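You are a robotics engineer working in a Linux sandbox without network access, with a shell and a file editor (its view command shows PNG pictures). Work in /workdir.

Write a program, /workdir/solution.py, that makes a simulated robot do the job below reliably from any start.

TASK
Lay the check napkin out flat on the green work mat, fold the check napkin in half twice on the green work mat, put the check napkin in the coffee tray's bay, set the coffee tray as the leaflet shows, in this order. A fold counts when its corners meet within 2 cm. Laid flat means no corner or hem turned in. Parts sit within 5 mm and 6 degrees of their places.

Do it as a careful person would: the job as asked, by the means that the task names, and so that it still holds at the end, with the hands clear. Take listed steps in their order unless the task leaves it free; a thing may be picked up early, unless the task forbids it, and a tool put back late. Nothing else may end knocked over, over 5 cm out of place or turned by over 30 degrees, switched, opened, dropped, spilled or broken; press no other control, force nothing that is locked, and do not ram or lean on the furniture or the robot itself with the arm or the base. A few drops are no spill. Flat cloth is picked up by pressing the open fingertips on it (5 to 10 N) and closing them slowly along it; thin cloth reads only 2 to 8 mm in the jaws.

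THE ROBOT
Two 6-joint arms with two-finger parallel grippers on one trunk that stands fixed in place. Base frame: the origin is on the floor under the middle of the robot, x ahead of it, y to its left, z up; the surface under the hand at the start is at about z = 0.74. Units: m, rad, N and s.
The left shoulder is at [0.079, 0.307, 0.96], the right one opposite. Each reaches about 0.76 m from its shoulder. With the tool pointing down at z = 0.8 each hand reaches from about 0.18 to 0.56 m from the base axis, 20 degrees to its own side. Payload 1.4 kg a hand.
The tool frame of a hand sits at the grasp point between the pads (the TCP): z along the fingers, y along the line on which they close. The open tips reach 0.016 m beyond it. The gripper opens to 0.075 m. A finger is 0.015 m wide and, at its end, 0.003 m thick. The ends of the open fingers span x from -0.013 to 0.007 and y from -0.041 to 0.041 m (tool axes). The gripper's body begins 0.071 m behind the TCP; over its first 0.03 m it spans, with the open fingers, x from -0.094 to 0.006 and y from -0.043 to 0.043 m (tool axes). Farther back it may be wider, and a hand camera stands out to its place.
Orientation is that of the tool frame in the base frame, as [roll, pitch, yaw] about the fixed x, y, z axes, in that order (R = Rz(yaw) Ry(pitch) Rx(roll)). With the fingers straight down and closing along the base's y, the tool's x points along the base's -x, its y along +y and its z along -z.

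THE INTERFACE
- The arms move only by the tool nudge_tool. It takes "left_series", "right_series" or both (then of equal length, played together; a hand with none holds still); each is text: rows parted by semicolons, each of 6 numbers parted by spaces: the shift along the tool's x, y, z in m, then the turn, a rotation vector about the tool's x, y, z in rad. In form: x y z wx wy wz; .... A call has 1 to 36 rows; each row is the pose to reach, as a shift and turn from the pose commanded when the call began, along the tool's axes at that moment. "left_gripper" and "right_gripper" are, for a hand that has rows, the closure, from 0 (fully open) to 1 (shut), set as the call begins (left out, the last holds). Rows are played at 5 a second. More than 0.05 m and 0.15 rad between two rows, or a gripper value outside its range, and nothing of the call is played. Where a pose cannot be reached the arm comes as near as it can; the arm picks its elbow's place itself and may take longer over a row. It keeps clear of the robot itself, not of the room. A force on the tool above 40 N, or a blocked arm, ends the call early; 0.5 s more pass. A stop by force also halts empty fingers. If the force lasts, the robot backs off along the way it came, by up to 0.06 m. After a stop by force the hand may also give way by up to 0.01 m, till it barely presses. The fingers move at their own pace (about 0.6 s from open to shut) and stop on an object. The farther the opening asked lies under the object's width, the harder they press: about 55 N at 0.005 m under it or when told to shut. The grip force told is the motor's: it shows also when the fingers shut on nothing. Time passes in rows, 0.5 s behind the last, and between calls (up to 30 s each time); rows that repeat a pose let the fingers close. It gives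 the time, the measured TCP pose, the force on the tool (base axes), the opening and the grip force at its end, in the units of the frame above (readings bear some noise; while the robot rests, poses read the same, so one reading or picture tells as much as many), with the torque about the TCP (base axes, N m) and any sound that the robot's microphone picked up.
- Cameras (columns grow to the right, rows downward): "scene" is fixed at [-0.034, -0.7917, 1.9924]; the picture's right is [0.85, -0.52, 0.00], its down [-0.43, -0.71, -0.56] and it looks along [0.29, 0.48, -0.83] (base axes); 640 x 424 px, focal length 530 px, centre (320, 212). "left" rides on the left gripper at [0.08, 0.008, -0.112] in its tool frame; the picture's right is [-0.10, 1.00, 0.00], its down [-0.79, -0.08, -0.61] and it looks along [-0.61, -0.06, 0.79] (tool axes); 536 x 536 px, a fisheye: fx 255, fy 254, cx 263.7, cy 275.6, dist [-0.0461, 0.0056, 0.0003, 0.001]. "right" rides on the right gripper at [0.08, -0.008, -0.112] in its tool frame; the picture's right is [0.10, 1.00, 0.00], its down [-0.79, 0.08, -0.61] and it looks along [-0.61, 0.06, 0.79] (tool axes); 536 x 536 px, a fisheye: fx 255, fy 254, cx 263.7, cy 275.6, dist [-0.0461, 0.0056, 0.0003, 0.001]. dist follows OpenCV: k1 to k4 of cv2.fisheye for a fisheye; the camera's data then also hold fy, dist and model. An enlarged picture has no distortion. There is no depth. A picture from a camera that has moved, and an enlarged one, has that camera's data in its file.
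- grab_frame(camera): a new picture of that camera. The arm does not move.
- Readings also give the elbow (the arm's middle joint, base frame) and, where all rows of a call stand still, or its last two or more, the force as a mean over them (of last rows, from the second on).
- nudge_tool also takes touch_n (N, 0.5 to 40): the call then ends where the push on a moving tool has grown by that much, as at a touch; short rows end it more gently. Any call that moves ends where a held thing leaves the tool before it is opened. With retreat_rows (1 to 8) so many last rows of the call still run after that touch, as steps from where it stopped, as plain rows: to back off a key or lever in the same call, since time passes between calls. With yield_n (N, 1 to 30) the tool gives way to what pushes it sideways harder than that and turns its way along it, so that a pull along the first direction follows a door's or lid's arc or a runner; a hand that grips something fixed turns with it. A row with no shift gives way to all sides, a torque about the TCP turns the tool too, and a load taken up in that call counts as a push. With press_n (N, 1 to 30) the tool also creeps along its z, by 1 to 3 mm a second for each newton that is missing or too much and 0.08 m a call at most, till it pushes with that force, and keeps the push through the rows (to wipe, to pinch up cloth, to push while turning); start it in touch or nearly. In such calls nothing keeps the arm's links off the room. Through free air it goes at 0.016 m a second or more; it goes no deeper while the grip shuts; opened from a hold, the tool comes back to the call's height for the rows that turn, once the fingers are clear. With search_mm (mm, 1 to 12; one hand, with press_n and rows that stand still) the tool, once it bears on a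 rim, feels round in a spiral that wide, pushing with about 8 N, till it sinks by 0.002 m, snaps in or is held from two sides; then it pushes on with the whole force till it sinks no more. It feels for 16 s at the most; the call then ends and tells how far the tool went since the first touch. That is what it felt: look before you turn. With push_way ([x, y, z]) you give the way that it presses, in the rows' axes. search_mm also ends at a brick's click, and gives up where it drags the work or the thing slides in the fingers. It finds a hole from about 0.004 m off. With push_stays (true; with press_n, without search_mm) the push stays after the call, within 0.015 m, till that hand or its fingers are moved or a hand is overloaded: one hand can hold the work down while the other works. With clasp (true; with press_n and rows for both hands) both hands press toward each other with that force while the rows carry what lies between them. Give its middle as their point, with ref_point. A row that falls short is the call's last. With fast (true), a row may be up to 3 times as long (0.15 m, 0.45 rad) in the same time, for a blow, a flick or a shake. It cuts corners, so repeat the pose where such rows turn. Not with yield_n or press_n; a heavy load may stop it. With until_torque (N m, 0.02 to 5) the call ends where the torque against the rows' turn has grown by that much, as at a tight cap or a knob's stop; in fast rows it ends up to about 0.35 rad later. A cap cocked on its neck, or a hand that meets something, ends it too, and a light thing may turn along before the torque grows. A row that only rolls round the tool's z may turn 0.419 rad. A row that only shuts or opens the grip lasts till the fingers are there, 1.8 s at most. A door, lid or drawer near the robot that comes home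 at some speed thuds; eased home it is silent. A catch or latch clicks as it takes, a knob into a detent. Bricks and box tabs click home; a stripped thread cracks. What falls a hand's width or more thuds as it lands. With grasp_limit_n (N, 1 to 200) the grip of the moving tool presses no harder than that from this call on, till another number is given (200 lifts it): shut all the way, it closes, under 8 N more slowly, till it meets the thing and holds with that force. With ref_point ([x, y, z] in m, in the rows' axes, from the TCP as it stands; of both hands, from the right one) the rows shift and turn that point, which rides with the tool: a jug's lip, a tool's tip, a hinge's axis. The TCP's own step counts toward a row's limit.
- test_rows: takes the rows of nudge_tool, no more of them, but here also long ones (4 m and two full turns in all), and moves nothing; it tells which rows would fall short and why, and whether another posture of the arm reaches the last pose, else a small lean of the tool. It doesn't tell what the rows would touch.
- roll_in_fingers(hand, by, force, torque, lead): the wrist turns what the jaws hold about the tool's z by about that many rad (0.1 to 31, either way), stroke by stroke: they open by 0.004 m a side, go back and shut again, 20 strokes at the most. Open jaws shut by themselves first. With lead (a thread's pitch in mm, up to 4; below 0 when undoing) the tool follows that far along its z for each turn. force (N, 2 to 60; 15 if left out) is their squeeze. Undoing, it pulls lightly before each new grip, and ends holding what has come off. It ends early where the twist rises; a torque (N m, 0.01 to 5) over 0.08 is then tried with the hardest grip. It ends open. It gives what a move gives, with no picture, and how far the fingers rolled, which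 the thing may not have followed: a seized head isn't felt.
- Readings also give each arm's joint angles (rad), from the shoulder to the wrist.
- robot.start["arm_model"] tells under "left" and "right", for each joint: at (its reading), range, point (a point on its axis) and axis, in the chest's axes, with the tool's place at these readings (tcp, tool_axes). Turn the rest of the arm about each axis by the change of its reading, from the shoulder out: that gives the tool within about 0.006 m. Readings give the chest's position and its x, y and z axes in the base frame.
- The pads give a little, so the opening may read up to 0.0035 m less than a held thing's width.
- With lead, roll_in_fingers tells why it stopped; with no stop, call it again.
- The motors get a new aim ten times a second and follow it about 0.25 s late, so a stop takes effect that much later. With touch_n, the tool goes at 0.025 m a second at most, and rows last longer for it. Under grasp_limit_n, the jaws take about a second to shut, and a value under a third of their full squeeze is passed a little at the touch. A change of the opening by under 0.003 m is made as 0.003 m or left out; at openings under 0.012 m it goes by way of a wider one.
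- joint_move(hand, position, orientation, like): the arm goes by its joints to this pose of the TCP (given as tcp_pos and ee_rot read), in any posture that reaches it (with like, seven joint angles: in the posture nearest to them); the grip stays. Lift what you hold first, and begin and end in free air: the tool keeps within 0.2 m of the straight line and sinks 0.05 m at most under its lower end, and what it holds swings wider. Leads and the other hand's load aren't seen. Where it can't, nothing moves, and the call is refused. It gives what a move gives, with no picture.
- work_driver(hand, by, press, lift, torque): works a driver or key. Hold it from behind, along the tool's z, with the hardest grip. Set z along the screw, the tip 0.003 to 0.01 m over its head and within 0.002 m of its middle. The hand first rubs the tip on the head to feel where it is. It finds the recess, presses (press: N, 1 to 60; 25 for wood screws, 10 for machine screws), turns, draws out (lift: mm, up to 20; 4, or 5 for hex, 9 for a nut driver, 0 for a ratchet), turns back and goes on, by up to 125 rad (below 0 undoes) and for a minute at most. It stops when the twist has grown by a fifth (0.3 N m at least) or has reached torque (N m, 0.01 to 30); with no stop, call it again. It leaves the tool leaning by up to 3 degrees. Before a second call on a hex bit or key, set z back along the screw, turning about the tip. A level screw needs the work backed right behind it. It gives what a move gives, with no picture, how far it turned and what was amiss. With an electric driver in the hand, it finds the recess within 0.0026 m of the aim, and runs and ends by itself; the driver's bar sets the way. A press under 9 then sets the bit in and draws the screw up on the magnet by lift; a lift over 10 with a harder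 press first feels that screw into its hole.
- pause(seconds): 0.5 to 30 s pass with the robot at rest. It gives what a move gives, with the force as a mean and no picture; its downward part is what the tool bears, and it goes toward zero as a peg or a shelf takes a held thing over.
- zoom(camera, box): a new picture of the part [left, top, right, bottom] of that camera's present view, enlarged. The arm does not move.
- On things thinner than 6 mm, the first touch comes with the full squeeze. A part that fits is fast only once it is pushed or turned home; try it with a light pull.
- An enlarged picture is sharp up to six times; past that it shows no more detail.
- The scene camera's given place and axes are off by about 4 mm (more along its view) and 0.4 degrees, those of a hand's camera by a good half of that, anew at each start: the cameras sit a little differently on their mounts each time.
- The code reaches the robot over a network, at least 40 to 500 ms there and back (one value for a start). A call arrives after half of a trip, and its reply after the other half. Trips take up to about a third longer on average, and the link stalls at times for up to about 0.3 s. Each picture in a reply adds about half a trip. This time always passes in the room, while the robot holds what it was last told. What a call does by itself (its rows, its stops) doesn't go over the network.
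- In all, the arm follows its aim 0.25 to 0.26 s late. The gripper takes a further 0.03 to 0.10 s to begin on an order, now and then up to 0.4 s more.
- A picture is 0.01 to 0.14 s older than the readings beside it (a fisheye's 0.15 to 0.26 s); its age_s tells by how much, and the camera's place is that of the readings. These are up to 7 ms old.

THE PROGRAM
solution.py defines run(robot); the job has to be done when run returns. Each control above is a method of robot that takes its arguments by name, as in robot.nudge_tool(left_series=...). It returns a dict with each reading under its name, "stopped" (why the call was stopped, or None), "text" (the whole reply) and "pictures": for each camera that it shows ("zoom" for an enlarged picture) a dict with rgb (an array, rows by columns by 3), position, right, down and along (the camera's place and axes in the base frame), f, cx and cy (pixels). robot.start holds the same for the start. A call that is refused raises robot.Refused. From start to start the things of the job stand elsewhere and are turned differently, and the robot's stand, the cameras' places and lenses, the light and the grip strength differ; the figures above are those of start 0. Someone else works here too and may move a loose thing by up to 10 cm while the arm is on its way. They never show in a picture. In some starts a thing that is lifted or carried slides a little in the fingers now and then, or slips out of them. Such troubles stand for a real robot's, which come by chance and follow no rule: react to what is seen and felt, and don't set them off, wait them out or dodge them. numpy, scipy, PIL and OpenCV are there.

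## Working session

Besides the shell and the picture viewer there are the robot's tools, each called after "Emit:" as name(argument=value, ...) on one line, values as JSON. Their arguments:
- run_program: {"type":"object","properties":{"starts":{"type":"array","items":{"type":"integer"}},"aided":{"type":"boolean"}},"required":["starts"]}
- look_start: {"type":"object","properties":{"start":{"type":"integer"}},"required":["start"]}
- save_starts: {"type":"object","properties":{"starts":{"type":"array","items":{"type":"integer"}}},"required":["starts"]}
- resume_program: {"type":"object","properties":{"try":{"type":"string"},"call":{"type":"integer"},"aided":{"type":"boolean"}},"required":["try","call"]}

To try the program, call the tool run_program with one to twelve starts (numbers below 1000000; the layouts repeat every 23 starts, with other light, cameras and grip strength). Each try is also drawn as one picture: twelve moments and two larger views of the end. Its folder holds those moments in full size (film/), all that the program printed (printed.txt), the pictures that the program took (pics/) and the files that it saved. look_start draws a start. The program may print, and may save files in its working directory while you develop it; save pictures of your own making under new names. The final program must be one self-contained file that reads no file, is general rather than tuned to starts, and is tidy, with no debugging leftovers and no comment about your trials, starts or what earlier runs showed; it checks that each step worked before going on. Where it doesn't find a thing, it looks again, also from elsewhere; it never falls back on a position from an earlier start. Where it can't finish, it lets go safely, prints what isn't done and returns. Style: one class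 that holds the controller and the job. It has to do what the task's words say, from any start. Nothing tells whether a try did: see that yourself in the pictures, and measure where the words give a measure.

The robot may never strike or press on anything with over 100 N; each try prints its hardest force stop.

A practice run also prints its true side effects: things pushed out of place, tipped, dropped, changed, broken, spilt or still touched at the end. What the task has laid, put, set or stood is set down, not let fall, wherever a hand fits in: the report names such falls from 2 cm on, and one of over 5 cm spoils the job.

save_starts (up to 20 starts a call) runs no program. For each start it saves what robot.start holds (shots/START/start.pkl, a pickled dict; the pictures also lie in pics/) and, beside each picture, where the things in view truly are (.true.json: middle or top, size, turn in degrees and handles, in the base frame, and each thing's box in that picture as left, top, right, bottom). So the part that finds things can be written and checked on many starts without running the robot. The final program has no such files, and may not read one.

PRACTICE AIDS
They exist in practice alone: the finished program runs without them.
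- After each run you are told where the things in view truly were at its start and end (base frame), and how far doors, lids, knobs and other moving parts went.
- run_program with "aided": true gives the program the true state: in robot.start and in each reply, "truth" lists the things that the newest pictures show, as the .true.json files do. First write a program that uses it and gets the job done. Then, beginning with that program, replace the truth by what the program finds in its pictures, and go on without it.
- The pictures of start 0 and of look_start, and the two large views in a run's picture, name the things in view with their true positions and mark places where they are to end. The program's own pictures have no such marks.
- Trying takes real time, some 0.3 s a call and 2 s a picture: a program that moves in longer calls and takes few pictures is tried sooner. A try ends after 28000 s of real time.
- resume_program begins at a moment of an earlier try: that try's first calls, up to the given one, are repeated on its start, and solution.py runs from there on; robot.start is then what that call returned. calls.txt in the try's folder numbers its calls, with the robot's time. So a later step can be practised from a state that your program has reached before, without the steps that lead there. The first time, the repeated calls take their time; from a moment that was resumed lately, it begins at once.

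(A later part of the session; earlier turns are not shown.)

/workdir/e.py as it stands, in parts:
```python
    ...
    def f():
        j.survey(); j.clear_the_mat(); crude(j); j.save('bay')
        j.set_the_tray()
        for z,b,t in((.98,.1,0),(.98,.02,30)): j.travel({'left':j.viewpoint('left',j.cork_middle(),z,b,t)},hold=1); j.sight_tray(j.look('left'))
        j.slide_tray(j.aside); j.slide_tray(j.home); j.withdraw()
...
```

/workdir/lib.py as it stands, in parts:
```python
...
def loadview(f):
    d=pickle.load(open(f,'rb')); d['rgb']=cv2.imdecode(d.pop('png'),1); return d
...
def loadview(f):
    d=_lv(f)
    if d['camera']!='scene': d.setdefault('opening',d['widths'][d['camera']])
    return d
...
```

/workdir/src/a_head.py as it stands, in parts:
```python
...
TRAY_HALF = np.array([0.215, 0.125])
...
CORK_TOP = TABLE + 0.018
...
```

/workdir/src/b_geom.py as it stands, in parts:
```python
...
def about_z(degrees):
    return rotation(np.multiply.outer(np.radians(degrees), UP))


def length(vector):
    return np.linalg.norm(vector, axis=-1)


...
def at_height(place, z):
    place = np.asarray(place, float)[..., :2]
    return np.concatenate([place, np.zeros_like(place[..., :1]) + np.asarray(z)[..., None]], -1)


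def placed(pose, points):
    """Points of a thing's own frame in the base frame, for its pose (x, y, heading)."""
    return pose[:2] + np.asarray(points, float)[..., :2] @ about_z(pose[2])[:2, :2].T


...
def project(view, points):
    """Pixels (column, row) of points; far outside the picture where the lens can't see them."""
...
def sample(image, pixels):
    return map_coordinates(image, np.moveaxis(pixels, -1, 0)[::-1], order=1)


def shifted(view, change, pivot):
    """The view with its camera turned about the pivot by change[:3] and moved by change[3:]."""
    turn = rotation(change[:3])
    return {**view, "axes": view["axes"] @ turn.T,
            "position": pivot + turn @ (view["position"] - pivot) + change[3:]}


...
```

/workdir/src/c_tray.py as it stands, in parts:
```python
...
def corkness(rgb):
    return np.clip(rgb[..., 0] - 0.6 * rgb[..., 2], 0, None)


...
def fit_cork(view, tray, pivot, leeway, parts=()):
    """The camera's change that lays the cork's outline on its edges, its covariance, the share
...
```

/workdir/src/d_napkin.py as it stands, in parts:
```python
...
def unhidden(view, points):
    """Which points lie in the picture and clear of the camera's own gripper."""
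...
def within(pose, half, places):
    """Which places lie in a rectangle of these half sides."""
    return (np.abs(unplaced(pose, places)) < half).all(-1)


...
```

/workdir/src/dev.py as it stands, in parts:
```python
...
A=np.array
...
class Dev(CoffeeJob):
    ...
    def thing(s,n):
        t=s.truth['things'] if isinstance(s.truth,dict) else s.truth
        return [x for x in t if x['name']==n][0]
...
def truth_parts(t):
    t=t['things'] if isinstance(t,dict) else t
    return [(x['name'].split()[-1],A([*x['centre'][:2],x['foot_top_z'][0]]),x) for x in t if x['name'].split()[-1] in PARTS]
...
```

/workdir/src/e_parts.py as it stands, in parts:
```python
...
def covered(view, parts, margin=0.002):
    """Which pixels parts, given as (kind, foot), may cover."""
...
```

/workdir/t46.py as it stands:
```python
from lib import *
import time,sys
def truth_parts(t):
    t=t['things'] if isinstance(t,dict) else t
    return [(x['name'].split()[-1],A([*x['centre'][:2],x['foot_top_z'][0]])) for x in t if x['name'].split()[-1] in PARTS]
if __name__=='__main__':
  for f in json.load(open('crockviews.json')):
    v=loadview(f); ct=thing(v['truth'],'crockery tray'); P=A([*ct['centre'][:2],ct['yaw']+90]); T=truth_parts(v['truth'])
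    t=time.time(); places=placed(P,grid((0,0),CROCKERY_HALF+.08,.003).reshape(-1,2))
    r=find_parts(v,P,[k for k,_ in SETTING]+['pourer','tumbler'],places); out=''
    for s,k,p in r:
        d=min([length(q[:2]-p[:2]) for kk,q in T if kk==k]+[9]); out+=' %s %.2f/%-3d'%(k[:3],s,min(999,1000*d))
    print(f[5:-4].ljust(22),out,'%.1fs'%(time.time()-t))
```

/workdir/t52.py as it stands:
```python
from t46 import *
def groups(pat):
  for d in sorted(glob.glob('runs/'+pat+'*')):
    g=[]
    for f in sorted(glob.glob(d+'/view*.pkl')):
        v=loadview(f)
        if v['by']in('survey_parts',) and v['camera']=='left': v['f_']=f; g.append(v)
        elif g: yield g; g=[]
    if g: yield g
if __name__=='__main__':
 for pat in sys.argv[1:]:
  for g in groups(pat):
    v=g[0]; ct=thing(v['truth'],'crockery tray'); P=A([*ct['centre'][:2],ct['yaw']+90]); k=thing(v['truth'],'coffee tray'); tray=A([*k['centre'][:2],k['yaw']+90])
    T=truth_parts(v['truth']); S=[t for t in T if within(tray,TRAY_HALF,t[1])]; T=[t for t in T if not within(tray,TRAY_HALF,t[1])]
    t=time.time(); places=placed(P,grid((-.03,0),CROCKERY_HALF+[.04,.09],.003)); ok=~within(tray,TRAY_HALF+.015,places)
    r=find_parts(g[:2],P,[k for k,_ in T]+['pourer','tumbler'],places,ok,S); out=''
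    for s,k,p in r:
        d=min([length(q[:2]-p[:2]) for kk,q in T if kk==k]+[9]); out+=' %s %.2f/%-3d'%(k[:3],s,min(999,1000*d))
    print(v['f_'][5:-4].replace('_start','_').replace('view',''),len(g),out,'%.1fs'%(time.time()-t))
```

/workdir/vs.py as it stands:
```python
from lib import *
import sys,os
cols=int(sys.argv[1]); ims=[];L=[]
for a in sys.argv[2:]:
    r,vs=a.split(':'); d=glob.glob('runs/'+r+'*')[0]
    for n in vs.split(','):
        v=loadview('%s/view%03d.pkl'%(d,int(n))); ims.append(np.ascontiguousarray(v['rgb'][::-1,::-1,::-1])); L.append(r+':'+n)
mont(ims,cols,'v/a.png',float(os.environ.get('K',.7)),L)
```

```bash
cd /workdir; for s in 29 35; do echo == $s; grep -h "^FOUND\|^N [cdh]\|^REST\|FAILED\|Error\|TROUBLE\|^PLAN" runs/095_start$s/log.txt | cut -c1-130 | head -${N:-60}; done; tail -n 22 runs/095_start29/log.txt | cut -c1-170
```

```text
== 29
FOUND bea 0.89/1 bea 0.76/2 lid 0.99/1 pot 0.72/2 pou 0.85/1 tum 0.63/1 tum 0.63/3
PLAN tumbler 10 [(-2, np.int64(0), 14), (-32, np.int64(0), 14)]
N close 0.83 tumbler [-0.3  3.   0. ]  F [-1.3, 0.8, -0.5] w 0.075
N held tumbler [-4.7 -0.3 84. ] true [-3. -1. 84.] tilt 1 F [-3.4, 3.5, -1.0] w 0.0443
N down tumbler [-0.8  0.5 -0.1] true [ 1. -1.  0.] tilt 1 F [0.1, -0.1, 3.9] w 0.0443
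    raise LinAlgError("Matrix is not positive definite")
numpy.linalg.LinAlgError: Matrix is not positive definite
== 35
FOUND bea 0.91/2 bea 0.75/0 lid 0.97/2 pot 0.72/3 pou 0.85/1 tum 0.56/2 tum 0.52/6
PLAN tumbler 0 [(18, np.int64(0), 14), (-17, np.int64(0), 14)]
N close 0.88 tumbler [-1.7  2.4  0. ]  F [-1.4, 0.0, 0.1] w 0.075
N held tumbler [-0.6 -3.  85.6] true [-0. -2. 86.] tilt 0 F [-0.6, 1.3, -0.4] w 0.0431
N down tumbler [ 0.8 -1.1  2.3] true [2. 0. 3.] tilt 0 F [-0.1, -0.1, 3.4] w 0.0431
FOUND bea 0.95/2 bea 0.79/2 lid 1.00/2 pot 0.69/5 pou 0.89/1 tum 0.57/3
PLAN tumbler 15 [(5, np.int64(0), 14), (-59, np.int64(-30), 14)]
N close 0.89 tumbler [1.3 4.5 0. ]  F [-0.8, -0.7, -0.5] w 0.075
N held tumbler [-3.9  2.3 89.4] true [-3.  3. 88.] tilt 1 F [1.1, 0.4, -0.1] w 0.0448
N down tumbler [-0.1  0.5  0.3] true [ 2. -0.  0.] tilt 0 F [-3.0, 1.6, 9.0] w 0.0448
FOUND bea 0.92/2 bea 0.83/0 lid 0.99/2 pot 0.73/5 pou 0.85/1
PLAN pot 20 [(24, np.int64(0), 14), (-12, np.int64(10), 14)]
N close 0.66 pot [0.9 3.4 0. ]  F [-0.5, -0.1, 0.6] w 0.0748
N held pot [-3.7  0.3 75.3] true [-4.  1. 75.] tilt 1 F [0.0, 0.5, -1.0] w 0.0532
N down pot [3.7 0.7 4.1] true [3. 0. 3.] tilt 4 F [-2.8, -0.5, 8.7] w 0.0529
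FOUND bea 0.93/2 bea 0.82/0 lid 0.96/2 pou 0.77/1
PLAN lid 0 [(-50, np.int64(-60), 14), (-22, np.int64(0), 14)]
N close 1.00 lid [ 1.9 -0.4  0. ]  F [0.2, 0.4, 1.2] w 0.075
N held lid [ 0.5  0.4 34.7] true [-2.  1. 35.] tilt 0 F [-1.7, 0.4, -0.4] w 0.0146
N down lid [-0.5 -0.1 10.1] true [-4.  1. 11.] tilt 1 F [0.3, -0.2, 9.5] w 0.0146
N held lid [-1.8  0.1 10.5] true [-4.  1. 11.] tilt 1 F [0.3, -0.2, 9.5] w 0.0146
REST [ 2.8 -1.3  6. ] [-4.8  0.5  4.5]
N down lid [-0.3 -0.8  6.1] true [-7.  2. 11.] tilt 1 F [0.7, -0.4, 9.0] w 0.0146
N held lid [-0.4 -0.7  5.6] true [-7.  2. 11.] tilt 1 F [0.7, -0.4, 9.0] w 0.0146
REST [-0.8 -0.1  6. ] [ 0.6  0.4 -0.4]
N down lid [0.9 0.3 6. ] true [-6.  1. 11.] tilt 1 F [0.4, -0.6, 8.4] w 0.0148
N held lid [ 0.6 -0.9  6.2] true [-6.  1. 11.] tilt 1 F [0.4, -0.6, 8.4] w 0.0148
REST [ 1.  -0.9  6. ] [-0.4  0.2  0.2]
N down lid [ 0.4 -0.   6.1] true [-6.  3. 11.] tilt 1 F [0.4, -0.2, 8.5] w 0.0148
N held lid [1.  1.1 5.8] true [-6.  3. 11.] tilt 1 F [0.4, -0.2, 8.5] w 0.0148
REST [1.  0.7 6. ] [-0.1 -0.4 -0.2]
N down lid [ 0.1 -0.2  6.4] true [-6.  2. 11.] tilt 1 F [1.5, -0.3, 7.6] w 0.0148
N held lid [-0.2  0.2  6.4] true [-6.  2. 11.] tilt 1 F [1.5, -0.3, 7.6] w 0.0148
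REST [ 0.2 -0.2  6. ] [-0.5 -0.2  0.4]
FAILED the lid doesn't go into its place
FAILED the lid doesn't go into its place
FOUND bea 0.86/2 bea 0.75/2 lid 1.00/1 pou 0.81/1
PLAN lid 0 [(-49, np.int64(-60), 14), (-22, np.int64(0), 14)]
N close 1.00 lid [ 1.9 -0.   0. ]  F [0.3, 0.1, 0.3] w 0.0745
N held lid [ 1.   5.  36.8] true [-1.  5. 37.] tilt 1 F [-2.3, 0.9, -0.4] w 0.0148
N down lid [ 1.1 -0.5  3.8] true [-2.  0.  4.] tilt 2 F [0.5, 0.5, 5.9] w 0.0148
N held lid [ 0.  -0.8  4.3] true [-2.  0.  4.] tilt 2 F [0.5, 0.5, 5.9] w 0.0148
REST [ 3.  -0.8  6. ] [-2.8  1.1 -1.7]
N down lid [-1.8  0.9  6.3] true [-6.  2.  4.] tilt 2 F [-0.2, 0.3, 7.0] w 0.0148
N held lid [-1.9  1.2  6.3] true [-6.  2.  4.] tilt 2 F [-0.2, 0.3, 7.0] w 0.0148
REST [-1.1  0.6  6. ] [-1.  -0.3  0.3]
N down lid [ 0.8 -0.4  6. ] true [-5.  0.  4.] tilt 2 F [0.0, 0.1, 7.7] w 0.0148
N held lid [ 0.4 -0.7  5.9] true [-5.  0.  4.] tilt 2 F [0.0, 0.1, 7.7] w 0.0148
REST [ 0.  -0.7  6. ] [ 0.4 -0.1 -0.1]
N down lid [ 0.1 -0.7  5.9] true [-5.  0.  4.] tilt 2 F [0.7, 0.1, 8.1] w 0.0148
N held lid [-0.2 -1.3  6.3] true [-5.  0.  4.] tilt 2 F [0.7, 0.1, 8.1] w 0.0148
REST [-0.2 -1.3  6. ] [-0.   0.   0.3]
N down lid [-0.8 -0.2  6. ] true [-5.  2.  4.] tilt 2 F [1.3, -0.1, 7.9] w 0.0148
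N held lid [-0.6  0.9  5.8] true [-5.  2.  4.] tilt 2 F [1.3, -0.1, 7.9] w 0.0148
REST [-0.7  0.9  6. ] [ 0.  -0.  -0.2]
FAILED the lid doesn't go into its place
FAILED the lid doesn't go into its place
FOUND bea 0.88/2 bea 0.81/0 lid 1.00/0 pou 0.82/1
PLAN lid 0 [(-58, np.int64(-70), 14), (-22, np.int64(0), 14)]
N close 1.00 lid [ 1.2 -1.6  0. ]  F [0.2, -0.9, 0.7] w 0.075
N set tumbler [0. 0. 0.] true [1. 0. 0.] tilt 0 F [-1.4, -0.2, -1.1] w 0.0553
SAVED p1 call 66 clock 118.5
  survey_parts<set_part c67 t 121.2 225 l [0.482 0.242 0.908] err [-0. -0. -2.] F [-1.0, 0.4, -0.5] w 0.075 0.1
  survey_parts<set_part c67 t 121.2 225 r [ 0.256 -0.44   0.97 ] err [-0. -2.  0.] F [-1.5, 0.7, -0.3] w 0.0298 0.2
  view 17 left survey_parts
SIGHT left None 3 [[0.2, -0.1, 0.2, 3.3, 1.4, -1.5, 14.3, -2.5, -4.0, -0.6, -0.5, 0.3], [0.1, -0.3, 0.7, 1.4, -0.8, -3.9, 10.6, -1.2, 0.4, 1.6, -1.4, -0.1]] cpu 0.1
  survey_parts<set_part c69 t 123.7 228 l [0.427 0.137 0.909] err [-4.  0. -1.] F [2.5, -0.7, -0.1] w 0.075 0.0
  survey_parts<set_part c69 t 123.7 228 r [ 0.256 -0.439  0.97 ] err [-0. -2.  0.] F [0.0, 0.9, -1.0] w 0.0298 0.0
  view 18 left survey_parts
END ~~^^^^^^^^^^^
  File "solution.py", line 1799, in sight_tray
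    t=time.process_time(); r=CoffeeJob.sight_tray(s,view,guess)
                             ~~~~~~~~~~~~~~~~~~~~^^^^^^^^^^^^^^
  File "solution.py", line 1036, in sight_tray
    "weight": np.linalg.cholesky(np.linalg.inv(4 * covariance + np.diag(np.square(noise)))).T})
              ~~~~~~~~~~~~~~~~~~^^^^^^^^^^^^^^^^^^^^^^^^^^^^^^^^^^^^^^^^^^^^^^^^^^^^^^^^^^^
    r = gufunc(a, signature=signature)
    raise LinAlgError("Matrix is not positive definite")
numpy.linalg.LinAlgError: Matrix is not positive definite
```

```bash
cd /workdir; cat > pl.py <<'E'
import sys,glob,re
for pat in sys.argv[1:]:
  for d in sorted(glob.glob('runs/'+pat+'*')):
    print('==',d); line=''; na=0
    for l in open(d+'/log.txt'):
        l=re.sub(r'np.int64\((.*?)\)',r'\1',l.strip()); nums=lambda s:[float(x) for x in re.findall(r'-?\d+\.?\d*',s)]
        if l.startswith('PLAN'): print(line); n=nums(l); line='%s L%d h%d>%d r%d,%d'%(l.split()[1][:3],n[0],n[1],n[4],n[3],n[6]); first=True
        elif l.startswith('APPR'): na+=1
        elif l.startswith('N close'): n=nums(l); line+=' c%.2f(%.0f,%.0f)'%(n[0],n[1],n[2])
        elif l.startswith('GRIP'): line+=' a%d'%na; na=0
        elif l.startswith('N held') and 'true' in l:
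            n=nums(l)
            if first: line+=' err(%.0f,%.0f,%.0f)'%(n[3]-n[0],n[4]-n[1],n[5]-n[2])
            first=False
        elif l.startswith('N down'):
            n=nums(l); line+=' |a%d z%.0f'%(na,n[2])+(' T(%.0f,%.0f,%.0f)t%d'%tuple(n[3:7]) if 'true' in l else ''); na=0
        elif l.startswith('REST'): n=nums(l); line+=' R(%.0f,%.0f)'%tuple(n[:2])
        elif l.startswith('N set') and 'true' in l: n=nums(l); line+=' SET(%.0f,%.0f,%.0f)t%d'%tuple(n[3:7])
        elif l.startswith(('FAILED','END','TROUBLE')) or 'Error' in l:
            if not line.endswith(l[7:60]): line+=' '+l[:60]
    print(line)
E
python3 pl.py 095 | cut -c1-260
```

```text
== runs/095_start10

tum L30 h16>-12 r14,14 FAILED the tumbler has moved
tum L45 h26>-12 r14,14 c0.92(5,3) a2 err(0,-2,-0) |a5 z11 T(7,-6,11)t1 R(3,-3) |a2 z12 T(16,-3,11)t1 R(11,-2) |a5 z12 T(18,-4,11)t2 R(14,-2) |a3 z12 T(16,-4,11)t1 R(12,-2) |a5 z12 T(15,-4,11)t1 R(10,-1) FAILED the tumbler doesn't go into its place
tum L40 h16>-12 r13,14 c0.89(-0,1) a3 err(4,-3,0) |a3 z-1 T(3,-2,0)t2 SET(1,-1,0)t0
tum L40 h15>-17 r4,14 c0.89(8,9) a2 err(-2,-0,1) |a2 z0 T(0,-0,3)t1 SET(0,1,0)t0
pot L20 h21>-14 r14,14 c0.67(-0,2) a1 err(2,-2,-1) |a5 z6 T(2,-1,6)t1 R(-6,-5) |a5 z17 T(15,2,11)t1 R(14,3) |a4 z7 T(2,-1,6)t1 R(-5,-2) |a3 z17 T(13,-2,11)t1 R(12,-1) |a2 z7 T(1,-1,6)t1 R(-8,-5) FAILED the pot doesn't go into its place
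pot L20 h20>-14 r14,14 c0.66(-0,2) a3 err(1,-2,-2) |a2 z7 T(1,-1,6)t1 R(-10,3) |a2 z18 T(17,-6,12)t0 R(16,-5) |a5 z6 T(2,-1,6)t1 R(-5,-3) |a4 z17 T(16,0,11)t1 R(15,2) |a4 z7 T(2,-2,6)t1 R(-5,-3) FAILED the pot doesn't go into its place
pot L20 h20>-14 r14,14 c0.65(-0,3) a5 err(2,-2,-1) |a5 z6 T(0,-1,6)t1 R(-11,4) |a5 z18 T(16,-8,12)t0 R(15,-8) |a4 z6 T(2,-2,6)t1 R(-6,-4) |a4 z18 T(17,2,11)t1 R(16,3) |a4 z7 T(2,-2,6)t1 R(-5,-3) FAILED the pot doesn't go into its place
pot L20 h20>-14 r14,14 c0.66(-0,3) a3 err(2,-2,-2) |a5 z5 T(1,0,3)t3 SET(2,0,-2)t7
lid L30 h-26>-14 r14,14 c1.00(1,1) a1 err(1,-2,-3) |a3 z6 T(5,-3,4)t1 R(7,-5) |a4 z6 T(5,0,4)t1 R(8,-2) |a5 z8 T(3,4,5)t1 R(5,2) |a5 z-0 T(0,-1,-1)t1 SET(0,-1,-1)t0
bea L20 h26>-22 r14,14 c0.94(-2,1) a2 err(-4,-2,-8) |a4 z10 T(1,-1,-4)t18 R(6,-5) |a4 z12 T(-0,0,-4)t19 R(6,-6) |a3 z12 T(-0,-1,-4)t19 R(7,-7) |a3 z11 T(1,0,-4)t19 R(3,-4) |a4 z12 T(2,0,-4)t19 R(-1,0) FAILED the beaker doesn't go into its place
bea L20 h25>-22 r14,14 c0.93(-1,1) a3 err(1,-3,-3) |a2 z1 T(-1,-1,0)t1 SET(-1,-1,0)t0
bea L5 h9>-31 r14,14 c0.66(0,-1) a1 err(-0,-3,-3) |a2 z8 T(-1,-1,6)t1 FAILED the coffee tray has moved
bea L5 h8>-31 r14,14 c0.82(0,-0) a2 err(-1,-1,-2) |a3 z1 T(-1,-0,0)t2 SET(-0,-0,0)t0
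pou L25 h8>-16 r14,14 c0.83(1,3) a1 err(1,-2,-3) |a2 z1 T(-0,-1,0)t1 SET(-1,-1,0)t0
== runs/095_start26

tum L10 h-2>-19 r14,14 c0.86(-0,5) a3 err(0,-1,0) |a2 z-1 T(1,-1,0)t1 SET(0,-1,0)t0
tum L0 h19>-40 r14,14 c0.86(-2,3) a1 err(1,-2,-1) |a2 z0 T(-1,-1,0)t1 SET(0,-1,0)t0
pot L20 h21>-13 r14,14 c0.74(-1,3) a2 err(-1,-2,-6) |a2 z11 T(-1,-1,6)t0 R(-9,4) |a3 z17 T(8,-7,12)t0 R(7,-6) |a4 z7 T(1,-1,6)t0 R(-8,6) |a3 z17 T(10,-8,12)t0 R(8,-6) |a4 z7 T(1,-1,6)t0 R(-8,6) FAILED the pot doesn't go into its place
pot L0 h21>-93 r14,13 c0.68(-2,2) a3 err(0,-1,-10) |a3 z10 T(-0,-1,0)t1 FAILED the coffee tray has moved
pot L0 h40>-93 r14,13 c0.66(-1,2) a2 err(1,-1,-2) |a2 z2 T(-0,-1,0)t1 SET(1,-1,0)t0
lid L5 h5>-23 r14,14 c1.00(-0,2) a1 err(-0,-1,-3) |a2 z2 T(-0,-2,-1)t1 SET(-0,-2,-1)t0
bea L0 h25>-30 r14,14 c0.94(-2,2) a1 err(0,-2,3) |a2 z-2 T(0,-1,0)t1 SET(0,-1,0)t0
bea L5 h-4>-45 r14,14 c0.87(0,3) a1 err(-0,-2,-0) |a2 z-0 T(-1,-1,0)t1 SET(0,-1,0)t0
pou L0 h8>4 r14,14 c0.91(-0,2) a1 err(1,-2,-2) |a2 z2 T(1,-1,0)t1 SET(1,-1,0)t0
== runs/095_start29

tum L10 h-2>-32 r14,14 c0.83(-0,3) a1 err(2,-1,0) |a3 z-0 T(1,-1,0)t1 SET(1,0,0)t0 END ~~^^^^^^^^^^^ raise LinAlgError("Matrix is not positive definite") numpy.linalg.LinAlgError: Matrix is not positive definite
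== runs/095_start35

tum L0 h18>-17 r14,14 c0.88(-2,2) a1 err(1,1,0) |a2 z2 T(2,0,3)t0 SET(2,0,0)t0
tum L15 h5>-59 r14,14 c0.89(1,4) a1 err(1,1,-1) |a4 z0 T(2,-0,0)t0 SET(1,1,0)t0
pot L20 h24>-12 r14,14 c0.66(1,3) a2 err(-0,1,-0) |a3 z4 T(3,0,3)t4 SET(1,-1,-2)t7
lid L0 h-50>-22 r14,14 c1.00(2,-0) a1 err(-2,1,0) |a3 z10 T(-4,1,11)t1 R(3,-1) |a5 z6 T(-7,2,11)t1 R(-1,-0) |a3 z6 T(-6,1,11)t1 R(1,-1) |a2 z6 T(-6,3,11)t1 R(1,1) |a2 z6 T(-6,2,11)t1 R(0,-0) FAILED the lid doesn't go into its place
lid L0 h-49>-22 r14,14 c1.00(2,-0) a4 err(-2,0,0) |a3 z4 T(-2,0,4)t2 R(3,-1) |a5 z6 T(-6,2,4)t2 R(-1,1) |a5 z6 T(-5,0,4)t2 R(0,-1) |a3 z6 T(-5,0,4)t2 R(-0,-1) |a3 z6 T(-5,2,4)t2 R(-1,1) FAILED the lid doesn't go into its place
lid L0 h-58>-22 r14,14 c1.00(1,-2) a2 err(-2,1,-0) |a2 z5 T(-3,0,6)t0 R(3,-1) |a5 z6 T(-8,0,6)t0 R(-2,-1) |a2 z6 T(-6,1,6)t0 R(-0,-0) |a3 z6 T(-4,2,6)t0 R(2,2) |a3 z6 T(-5,-1,6)t1 R(1,-2) FAILED the lid doesn't go into its place
lid L0 h-57>-22 r14,14 c1.00(1,-0) a4 err(-1,-1,0) |a1 z5 T(-3,0,6)t0 R(2,-1) |a2 z6 T(-6,1,6)t0 R(-1,-0) |a5 z6 T(-5,0,6)t0 R(0,-1) |a5 z6 T(-2,-1,5)t1 R(2,-2) |a5 z6 T(-6,1,6)t0 R(-1,-0) FAILED the lid doesn't go into its place
lid L0 h-56>-22 r14,14 c1.00(1,-1) a3 err(-2,-0,1) |a2 z4 T(-4,1,6)t0 R(-1,-1) |a1 z6 T(-4,1,5)t0 R(1,-1) |a2 z6 T(-5,0,5)t0 R(-0,-1) |a2 z6 T(-4,0,5)t1 R(0,-1) |a3 z6 T(-4,1,5)t1 R(0,-1) FAILED the lid doesn't go into its place
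lid L0 h-55>-22 r14,14 c1.00(1,-0) a3 err(-1,0,-0) |a2 z5 T(-3,0,5)t1 R(2,-1) |a2 z6 T(-4,0,5)t1 R(1,-1) |a3 z6 T(-5,1,5)t1 R(0,0) |a2 z6 T(-5,1,5)t1 R(0,-0) |a4 z6 T(-4,0,5)t1 R(1,-1) FAILED the lid doesn't go into its place
lid L0 h-54>-22 r14,14 c1.00(1,-0) a3 err(-2,0,-0) |a1 z-1 T(-1,0,-1)t0 SET(-1,0,-1)t0
bea L0 h51>-30 r14,14 c0.90(0,3) a2 FAILED the beaker isn't in the jaws
bea L0 h58>-30 r14,14 c0.86(-1,2) a1 err(-2,-0,-1) |a3 z0 T(-0,0,0)t2 SET(-0,0,0)t0
bea L5 h17>-55 r14,14 c0.95(0,2) a1 err(-0,-2,-2) |a2 z2 T(0,-1,0)t1 SET(0,-0,0)t0
pou L0 h6>4 r14,14 c0.96(1,2) a1 FAILED the coffee tray has moved
pou L0 h5>4 r14,14 c0.91(0,2) a2 FAILED the coffee tray has moved END Traceback (most recent call last):
== runs/095_start44

tum L25 h13>-13 r14,14 c0.93(4,4) a1 err(-1,-0,-0) |a3 z-1 T(-0,0,0)t1 SET(-1,0,0)t0
tum L10 h25>-20 r14,14 c0.86(4,1) a1 err(-2,-2,0) |a2 z-1 T(-1,-1,0)t1 SET(-1,0,0)t0
pot L20 h29>-16 r14,14 c0.69(3,4) a1 err(-2,-1,-1) |a3 z0 T(-0,-1,0)t1 SET(-0,0,0)t0
lid L5 h12>-16 r14,14 c1.00(3,2) a2 err(-2,-1,-2) |a3 z-0 T(-1,-1,-1)t1 SET(-1,-1,-1)t0
bea L0 h35>-4 r14,14 c0.81(3,3) a2 err(-3,-1,-2) |a3 z10 T(-3,-1,6)t6 R(-3,2) |a3 z9 T(-1,0,2)t7 R(-2,1) |a5 z12 T(-0,0,2)t8 R(-2,1) |a3 z8 T(-0,0,-1)t4 R(-5,2) |a5 z14 T(-0,0,-5)t17 R(-3,9) FAILED the beaker doesn't go into its place
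bea L0 h35>-4 r14,14 c0.82(3,4) a3 err(-4,-1,-1) |a3 z-1 T(-2,0,-1)t3 SET(-1,0,0)t0
bea L10 h18>-35 r14,14 c0.84(2,3) a1 err(-1,-2,-4) |a2 z3 T(-0,-1,0)t1 SET(-0,-0,0)t0
pou L5 h15>-9 r14,14 c0.95(2,4) a1 err(-0,-0,-1) |a3 z1 T(-1,0,0)t1 SET(-1,0,0)t0
```

```bash
cd /workdir; f=runs/095_start10/log.txt; n=$(grep -n "^PLAN beaker" $f | head -1 | cut -d: -f1); sed -n "$n,$((n+24))p" $f | cut -c1-150; f=runs/095_start26/log.txt; for n in $(grep -n "^GRIP pot" $f | cut -d: -f1); do sed -n "$((n-1)),$((n+6))p" $f | cut -c1-150; done;  f=runs/095_start35/log.txt; n=$(grep -n "isn't in the jaws" $f | head -1 | cut -d: -f1); sed -n "$((n-9)),$((n))p" $f | cut -c1-150; grep -A8 "^GRIP pourer" $f | cut -c1-150 | head -12; tail -n 12 $f | cut -c1-150
```

```text
PLAN beaker 20 [(26, np.int64(0), 14), (-22, np.int64(0), 14)]
  take_part<set_part c446 t 670.3 812 l [0.415 0.472 0.855] err [1. 1. 5.] F [1.1, 0.8, 0.4] w 0.075 0.0
  view 76 left take_part
N close 0.94 beaker [-1.9  1.2  0. ]  F [1.1, 0.8, 0.4] w 0.075
  take_part<set_part c448 t 671.9 814 l [0.412 0.47  0.84 ] err [-1. -1. -0.] F [0.2, 0.0, 0.6] w 0.07 0.1
  approach<take_part c449 t 673.1 814 l [0.411 0.47  0.783] err [-1. -1. -4.] F [1.1, 0.2, 1.4] w 0.07 0.0
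  approach<take_part c450 t 674.8 816 l [0.41  0.468 0.766] err [ -2.  -3. -21.] F [0.2, 0.0, 0.5] w 0.07 0.1
APPR [-2.4 -2.6 -2.4]
  approach<take_part c451 t 676.4 816 l [0.413 0.471 0.769] err [ 0. -0. -0.] F [0.2, -0.3, 0.1] w 0.07 0.1
APPR [ 0.4 -0.   0. ]
  jaws<take_part c452 t 678.6 818 l [0.414 0.471 0.767] err [-1. -2. -4.] F [0.4, -0.2, 1.4] w 0.0521 30.5
GRIP beaker 0.0521
CARRY beaker 0.093 0.012
  carry_part<set_part c453 t 680.9 820 l [0.412 0.471 0.865] err [-1. -0. -3.] F [1.1, -0.4, -1.5] w 0.0521 30.0
  carry_part<set_part c454 t 684.9 824 l [0.531 0.108 0.87 ] err [0. 1. 3.] F [2.5, 0.0, -0.2] w 0.0515 27.8
  view 77 left sight_seat
SEAT beaker share 0.88 miss 0.20 [-1.3  0.8 -2.8] [-0.1 -0.2  0.1]
N held beaker [  1.6   0.1 104.7] true [-2. -2. 97.] tilt 1 F [2.5, 0.0, -0.2] w 0.0515
  approach<seat_part c456 t 686.6 826 l [0.528 0.108 0.8  ] err [-2.  0. -2.] F [-0.4, 0.2, 0.8] w 0.0515 27.1
  approach<seat_part c457 t 688.3 828 l [0.529 0.107 0.784] err [ -1.  -0. -19.] F [-1.8, 1.8, 1.1] w 0.0515 27.0
APPR [-1.  -0.4 -0.7]
  approach<seat_part c458 t 689.9 830 l [0.53  0.106 0.784] err [ 0. -1. -0.] F [1.3, -0.2, 2.0] w 0.0515 27.4
APPR [ 0.1 -1.5 -0.3]
  approach<seat_part c459 t 691.6 832 l [0.527 0.107 0.784] err [-3. -1. -1.] F [-2.0, -1.0, 2.1] w 0.0515 27.6
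APPR [-2.7 -0.2 -0.7]
  jaws<take_part c91 t 177.8 278 l [0.374 0.423 0.768] err [-2. -3. -2.] F [-1.0, 0.8, 1.3] w 0.0528 33.5
GRIP pot 0.0528
CARRY pot 0.073 0.016
  carry_part<set_part c92 t 179.8 280 l [0.371 0.419 0.844] err [-3. -4. -3.] F [-1.0, 1.5, -2.6] w 0.0528 33.4
  carry_part<set_part c93 t 183.9 285 l [0.348 0.178 0.844] err [-4.  2. -3.] F [-1.0, 1.1, -0.5] w 0.0518 33.7
  view 25 left sight_seat
SEAT pot share 0.74 miss 0.20 [ 1.3 -0.5 -0.2] [ 0.  -0.2 -0. ]
N held pot [-5.4  2.6 76.2] true [-6.  1. 70.] tilt 1 F [-1.0, 1.1, -0.5] w 0.0518
  jaws<take_part c153 t 272.0 387 l [0.366 0.418 0.768] err [-1. -2. -2.] F [0.6, 0.2, 2.6] w 0.0518 32.5
GRIP pot 0.0518
CARRY pot 0.073 0.016
  carry_part<set_part c154 t 273.9 389 l [0.365 0.417 0.845] err [-1. -2. -3.] F [0.2, -0.4, -2.0] w 0.0518 33.8
  carry_part<set_part c155 t 278.0 394 l [0.35  0.178 0.847] err [ 0. -3. -1.] F [-1.7, -0.3, -1.8] w 0.0518 33.4
  view 34 left sight_seat
SEAT pot share 0.85 miss 0.21 [ 1.6  0.2 -0.8] [ 0.1 -0.2  0.1]
N held pot [-1.3 -3.6 79.4] true [-1. -5. 69.] tilt 1 F [-1.1, 0.1, -1.4] w 0.0518
  jaws<take_part c198 t 336.4 468 l [0.368 0.415 0.768] err [-2. -2. -2.] F [-0.3, 0.1, 1.3] w 0.0534 33.0
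GRIP pot 0.0534
CARRY pot 0.073 0.016
  carry_part<set_part c199 t 338.4 470 l [0.367 0.414 0.845] err [-1. -1. -2.] F [0.8, -0.4, -3.1] w 0.0534 33.3
  carry_part<set_part c200 t 344.1 475 l [0.347 0.181 0.845] err [-3. -2. -2.] F [-0.9, 0.3, -1.9] w 0.0534 33.4
  view 39 left sight_seat
SEAT pot share 0.94 miss 0.18 [ 1.7 -0.6 -1.9] [-0.  -0.   0.2]
N held pot [-4.3 -1.7 79. ] true [-3. -3. 77.] tilt 1 F [-1.3, 0.7, -1.4] w 0.0534
N close 0.90 beaker [0.1 3.4 0. ]  F [0.1, 0.7, 0.3] w 0.075
  take_part<set_part c515 t 732.7 874 l [0.259 0.419 0.838] err [-1. -1. -2.] F [0.3, 0.4, 0.5] w 0.07 0.1
  approach<take_part c516 t 734.0 875 l [0.257 0.419 0.787] err [-2. -1. -2.] F [1.3, -0.5, 0.9] w 0.07 0.0
  approach<take_part c517 t 735.6 876 l [0.256 0.418 0.77 ] err [ -3.  -2. -19.] F [-0.3, -0.3, 1.1] w 0.07 0.1
APPR [-2.8 -2.5  0.8]
  approach<take_part c518 t 737.2 877 l [0.26  0.421 0.77 ] err [ 1.  1. -1.] F [0.0, -0.7, 2.0] w 0.07 0.1
APPR [0.7 0.7 0.8]
  jaws<take_part c519 t 740.4 879 l [0.26  0.42  0.768] err [-2. -2. -2.] F [-0.6, 0.2, 0.2] w 0.0 30.7
GRIP beaker 0.0
FAILED the beaker isn't in the jaws
GRIP pourer 0.0412
CARRY pourer 0.093 0.012
  carry_part<set_part c580 t 840.4 998 l [0.428 0.337 0.863] err [ 1. -1. -2.] F [-1.1, 0.6, -0.9] w 0.0412 31.3
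  carry_part<set_part c581 t 844.5 1006 l [0.333 0.099 0.865] err [0. 1. 0.] F [-2.2, 1.5, -1.4] w 0.0412 31.6
  view 102 left sight_seat
FAILED the coffee tray has moved
CARRY pourer 0.093 0.012
  carry_part<set_part c583 t 845.5 1009 l [0.333 0.099 0.865] err [0. 1. 0.] F [-1.7, 0.4, -1.4] w 0.0412 31.2
  carry_part<set_part c584 t 849.5 1017 l [0.424 0.337 0.863] err [-1.  1. -1.] F [-2.2, -0.5, -1.1] w 0.0412 32.4
--
GRIP pourer 0.0412
CARRY pourer 0.093 0.012
SAVED p6 call 619 clock 904.6
END Traceback (most recent call last):
  File "solution.py", line 1872, in guarded
    try: f()
         ~^^
  File "solution.py", line 1883, in f
    j.set_the_tray()
    ~~~~~~~~~~~~~~^^
  File "solution.py", line 1761, in set_the_tray
    raise Trouble("the coffee tray can't be set")
<run_path>.Trouble: the coffee tray can't be set
```

```bash
cd /workdir; grep -B1 "^FAILED the coffee tray has moved" runs/095_start{10,26}/log.txt | grep view; grep -h "^SIGHT" runs/095_start44/log.txt | cut -c1-14 | sort | uniq -c | sort -rn | head -3; grep "view.* f$\|view.*find_tray\|view.*slide_tray" runs/095_start44/log.txt | tail -n 9 | tr '\n' ' '; K=.9 python3 vs.py 3 095_start35:102 095_start29:17,18 095_start26:35 095_start35:29,30
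```

```text
runs/095_start10/log.txt-  view 92 left sight_seat
runs/095_start26/log.txt-  view 35 left sight_seat
     19 SIGHT left [ 0
      7 SIGHT right [ 
      5 SIGHT right No
  view 11 right find_tray   view 57 left f   view 58 left f   view 59 right slide_tray   view 60 right find_tray   view 61 right slide_tray   view 62 right find_tray   view 63 right slide_tray   view 64 right find_tray 
```

View /workdir/v/a.png

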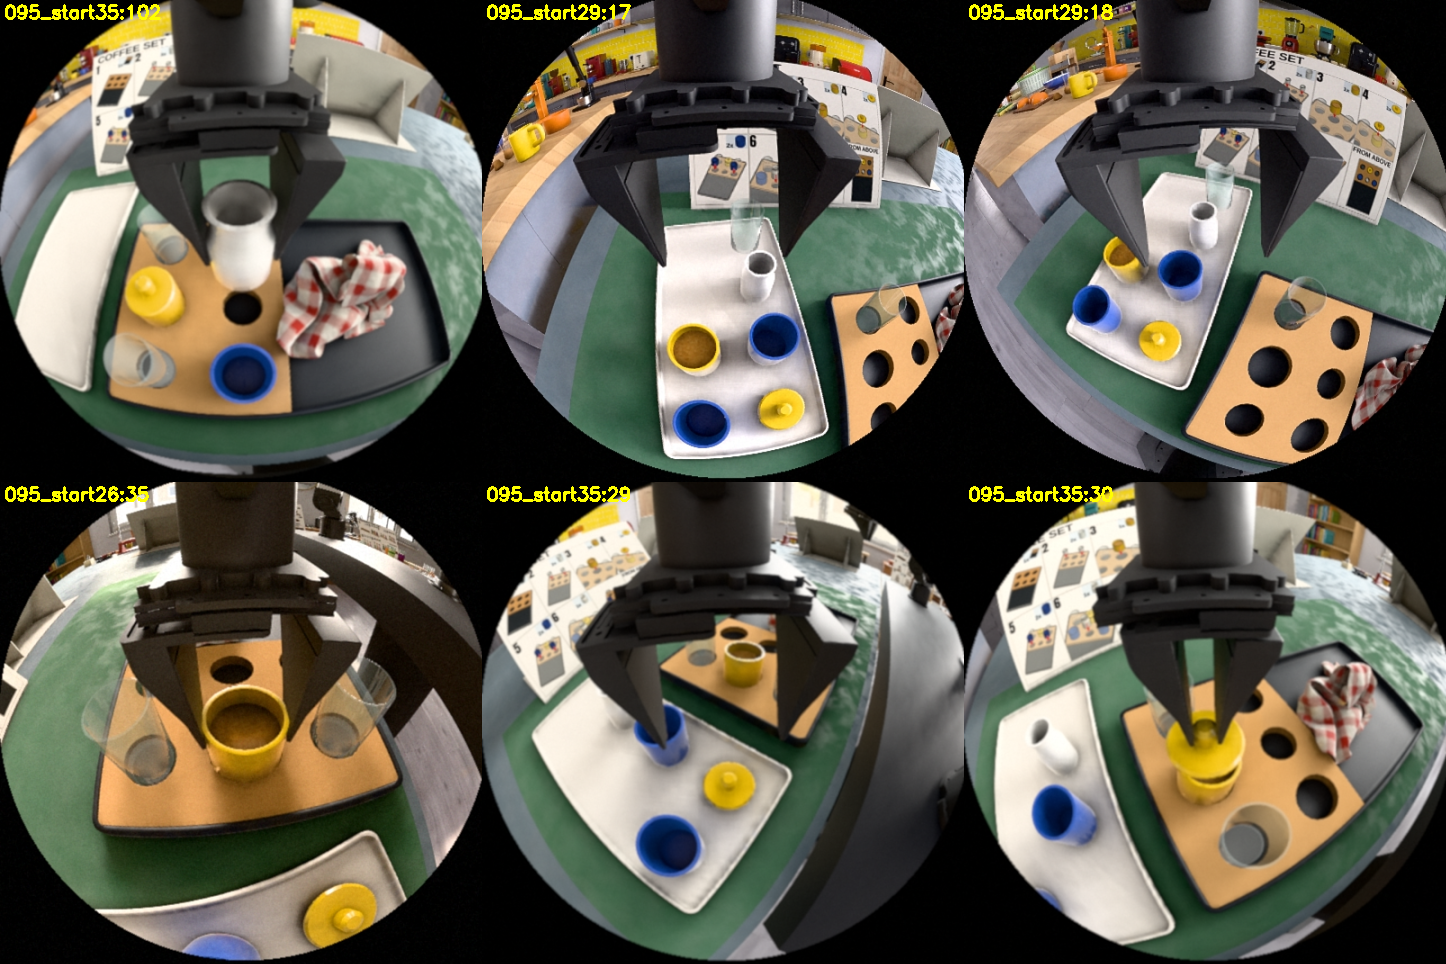

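```bash
cd /workdir; cat > t56.py <<'E'
from t52 import *
rows=[]
for f in sorted(glob.glob('runs/095*/view*.pkl')):
    v=loadview(f)
    if v['camera']=='scene' or int(f[-7:-4])>18: continue
    k=thing(v['truth'],'coffee tray')
    if not k: continue
    tray=A([*k['centre'][:2],k['yaw']+90]); S=[t for t in truth_parts(v['truth']) if within(tray,TRAY_HALF,t[1])]
    ch,_,share,miss=fit_cork(v,tray,v['hand'][0],A([.03,.03,.1,.03,.03,.015]),S)
    if share<.8: continue
    w=shifted(v,ch,v['hand'][0]); im=corkness(v['rgb']); t=np.linspace(-1,1,21)
    for name,own,out in(('far',np.c_[.208+0*t,.1*t],[1,0]),('left',np.c_[.112+.078*t,.118+0*t],[0,1]),('right',np.c_[.112+.078*t,-.118+0*t],[0,-1])):
        P=at_height(placed(tray,own),CORK_TOP); o=about_z(tray[2])@np.r_[out,0]; d=np.arange(-.008,.008,.0002)
        ok=unhidden(w,P)&(sample(covered(w,S)*1.,project(w,P))==0)
        if ok.sum()<10: continue
        prof=sample(im,project(w,P[ok][:,None]+d[:,None]*o)); fall=prof[:,:-6]-prof[:,6:]; e=d[3:-3][fall.argmax(1)]
        ray=w['position']-P[ok]; sl=(ray@o)/ray[:,2]
        rows+= [(name,a,1000*b,length(r)) for a,b,r in zip(sl,e,ray)]
for name in('far','left','right'):
    R=A([r[1:] for r in rows if r[0]==name]); print(name,len(R))
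    for lo in np.arange(-1.2,1.2,.3):
        m=(R[:,0]>=lo)&(R[:,0]<lo+.3)
        if m.sum()>5: print('  slope %.1f n %d'%(lo+.15,m.sum()),np.percentile(R[m,1],[15,50,85]).round(1),'dist %.2f'%R[m,2].mean())
E
python3 t56.py
```

```text
far 814
  slope -1.1 n 187 [0.6 2.  3. ] dist 0.55
  slope -0.7 n 42 [0.4 1.4 1.8] dist 0.46
  slope -0.1 n 76 [0.8 1.  1.2] dist 0.18
  slope 0.2 n 181 [1.  1.2 2. ] dist 0.28
  slope 0.5 n 61 [2.  2.4 2.8] dist 0.32
  slope 0.8 n 19 [1.8 2.2 2.6] dist 0.35
left 625
  slope -0.7 n 21 [2.4 2.6 3. ] dist 0.49
  slope -0.4 n 116 [1.4 2.1 2.8] dist 0.44
  slope -0.1 n 244 [1.  1.6 2.2] dist 0.36
  slope 0.5 n 84 [2.1 2.6 3.2] dist 0.48
  slope 0.8 n 55 [2.4 3.  3.8] dist 0.54
  slope 1.1 n 63 [1.9 2.6 4.4] dist 0.60
right 708
  slope -1.1 n 32 [1.  1.4 1.9] dist 0.47
  slope -0.7 n 231 [0.6 1.2 1.8] dist 0.40
  slope -0.4 n 140 [0.6 1.2 1.8] dist 0.40
  slope -0.1 n 63 [1.  1.6 2. ] dist 0.45
  slope 0.2 n 21 [1.  1.4 1.6] dist 0.43
```

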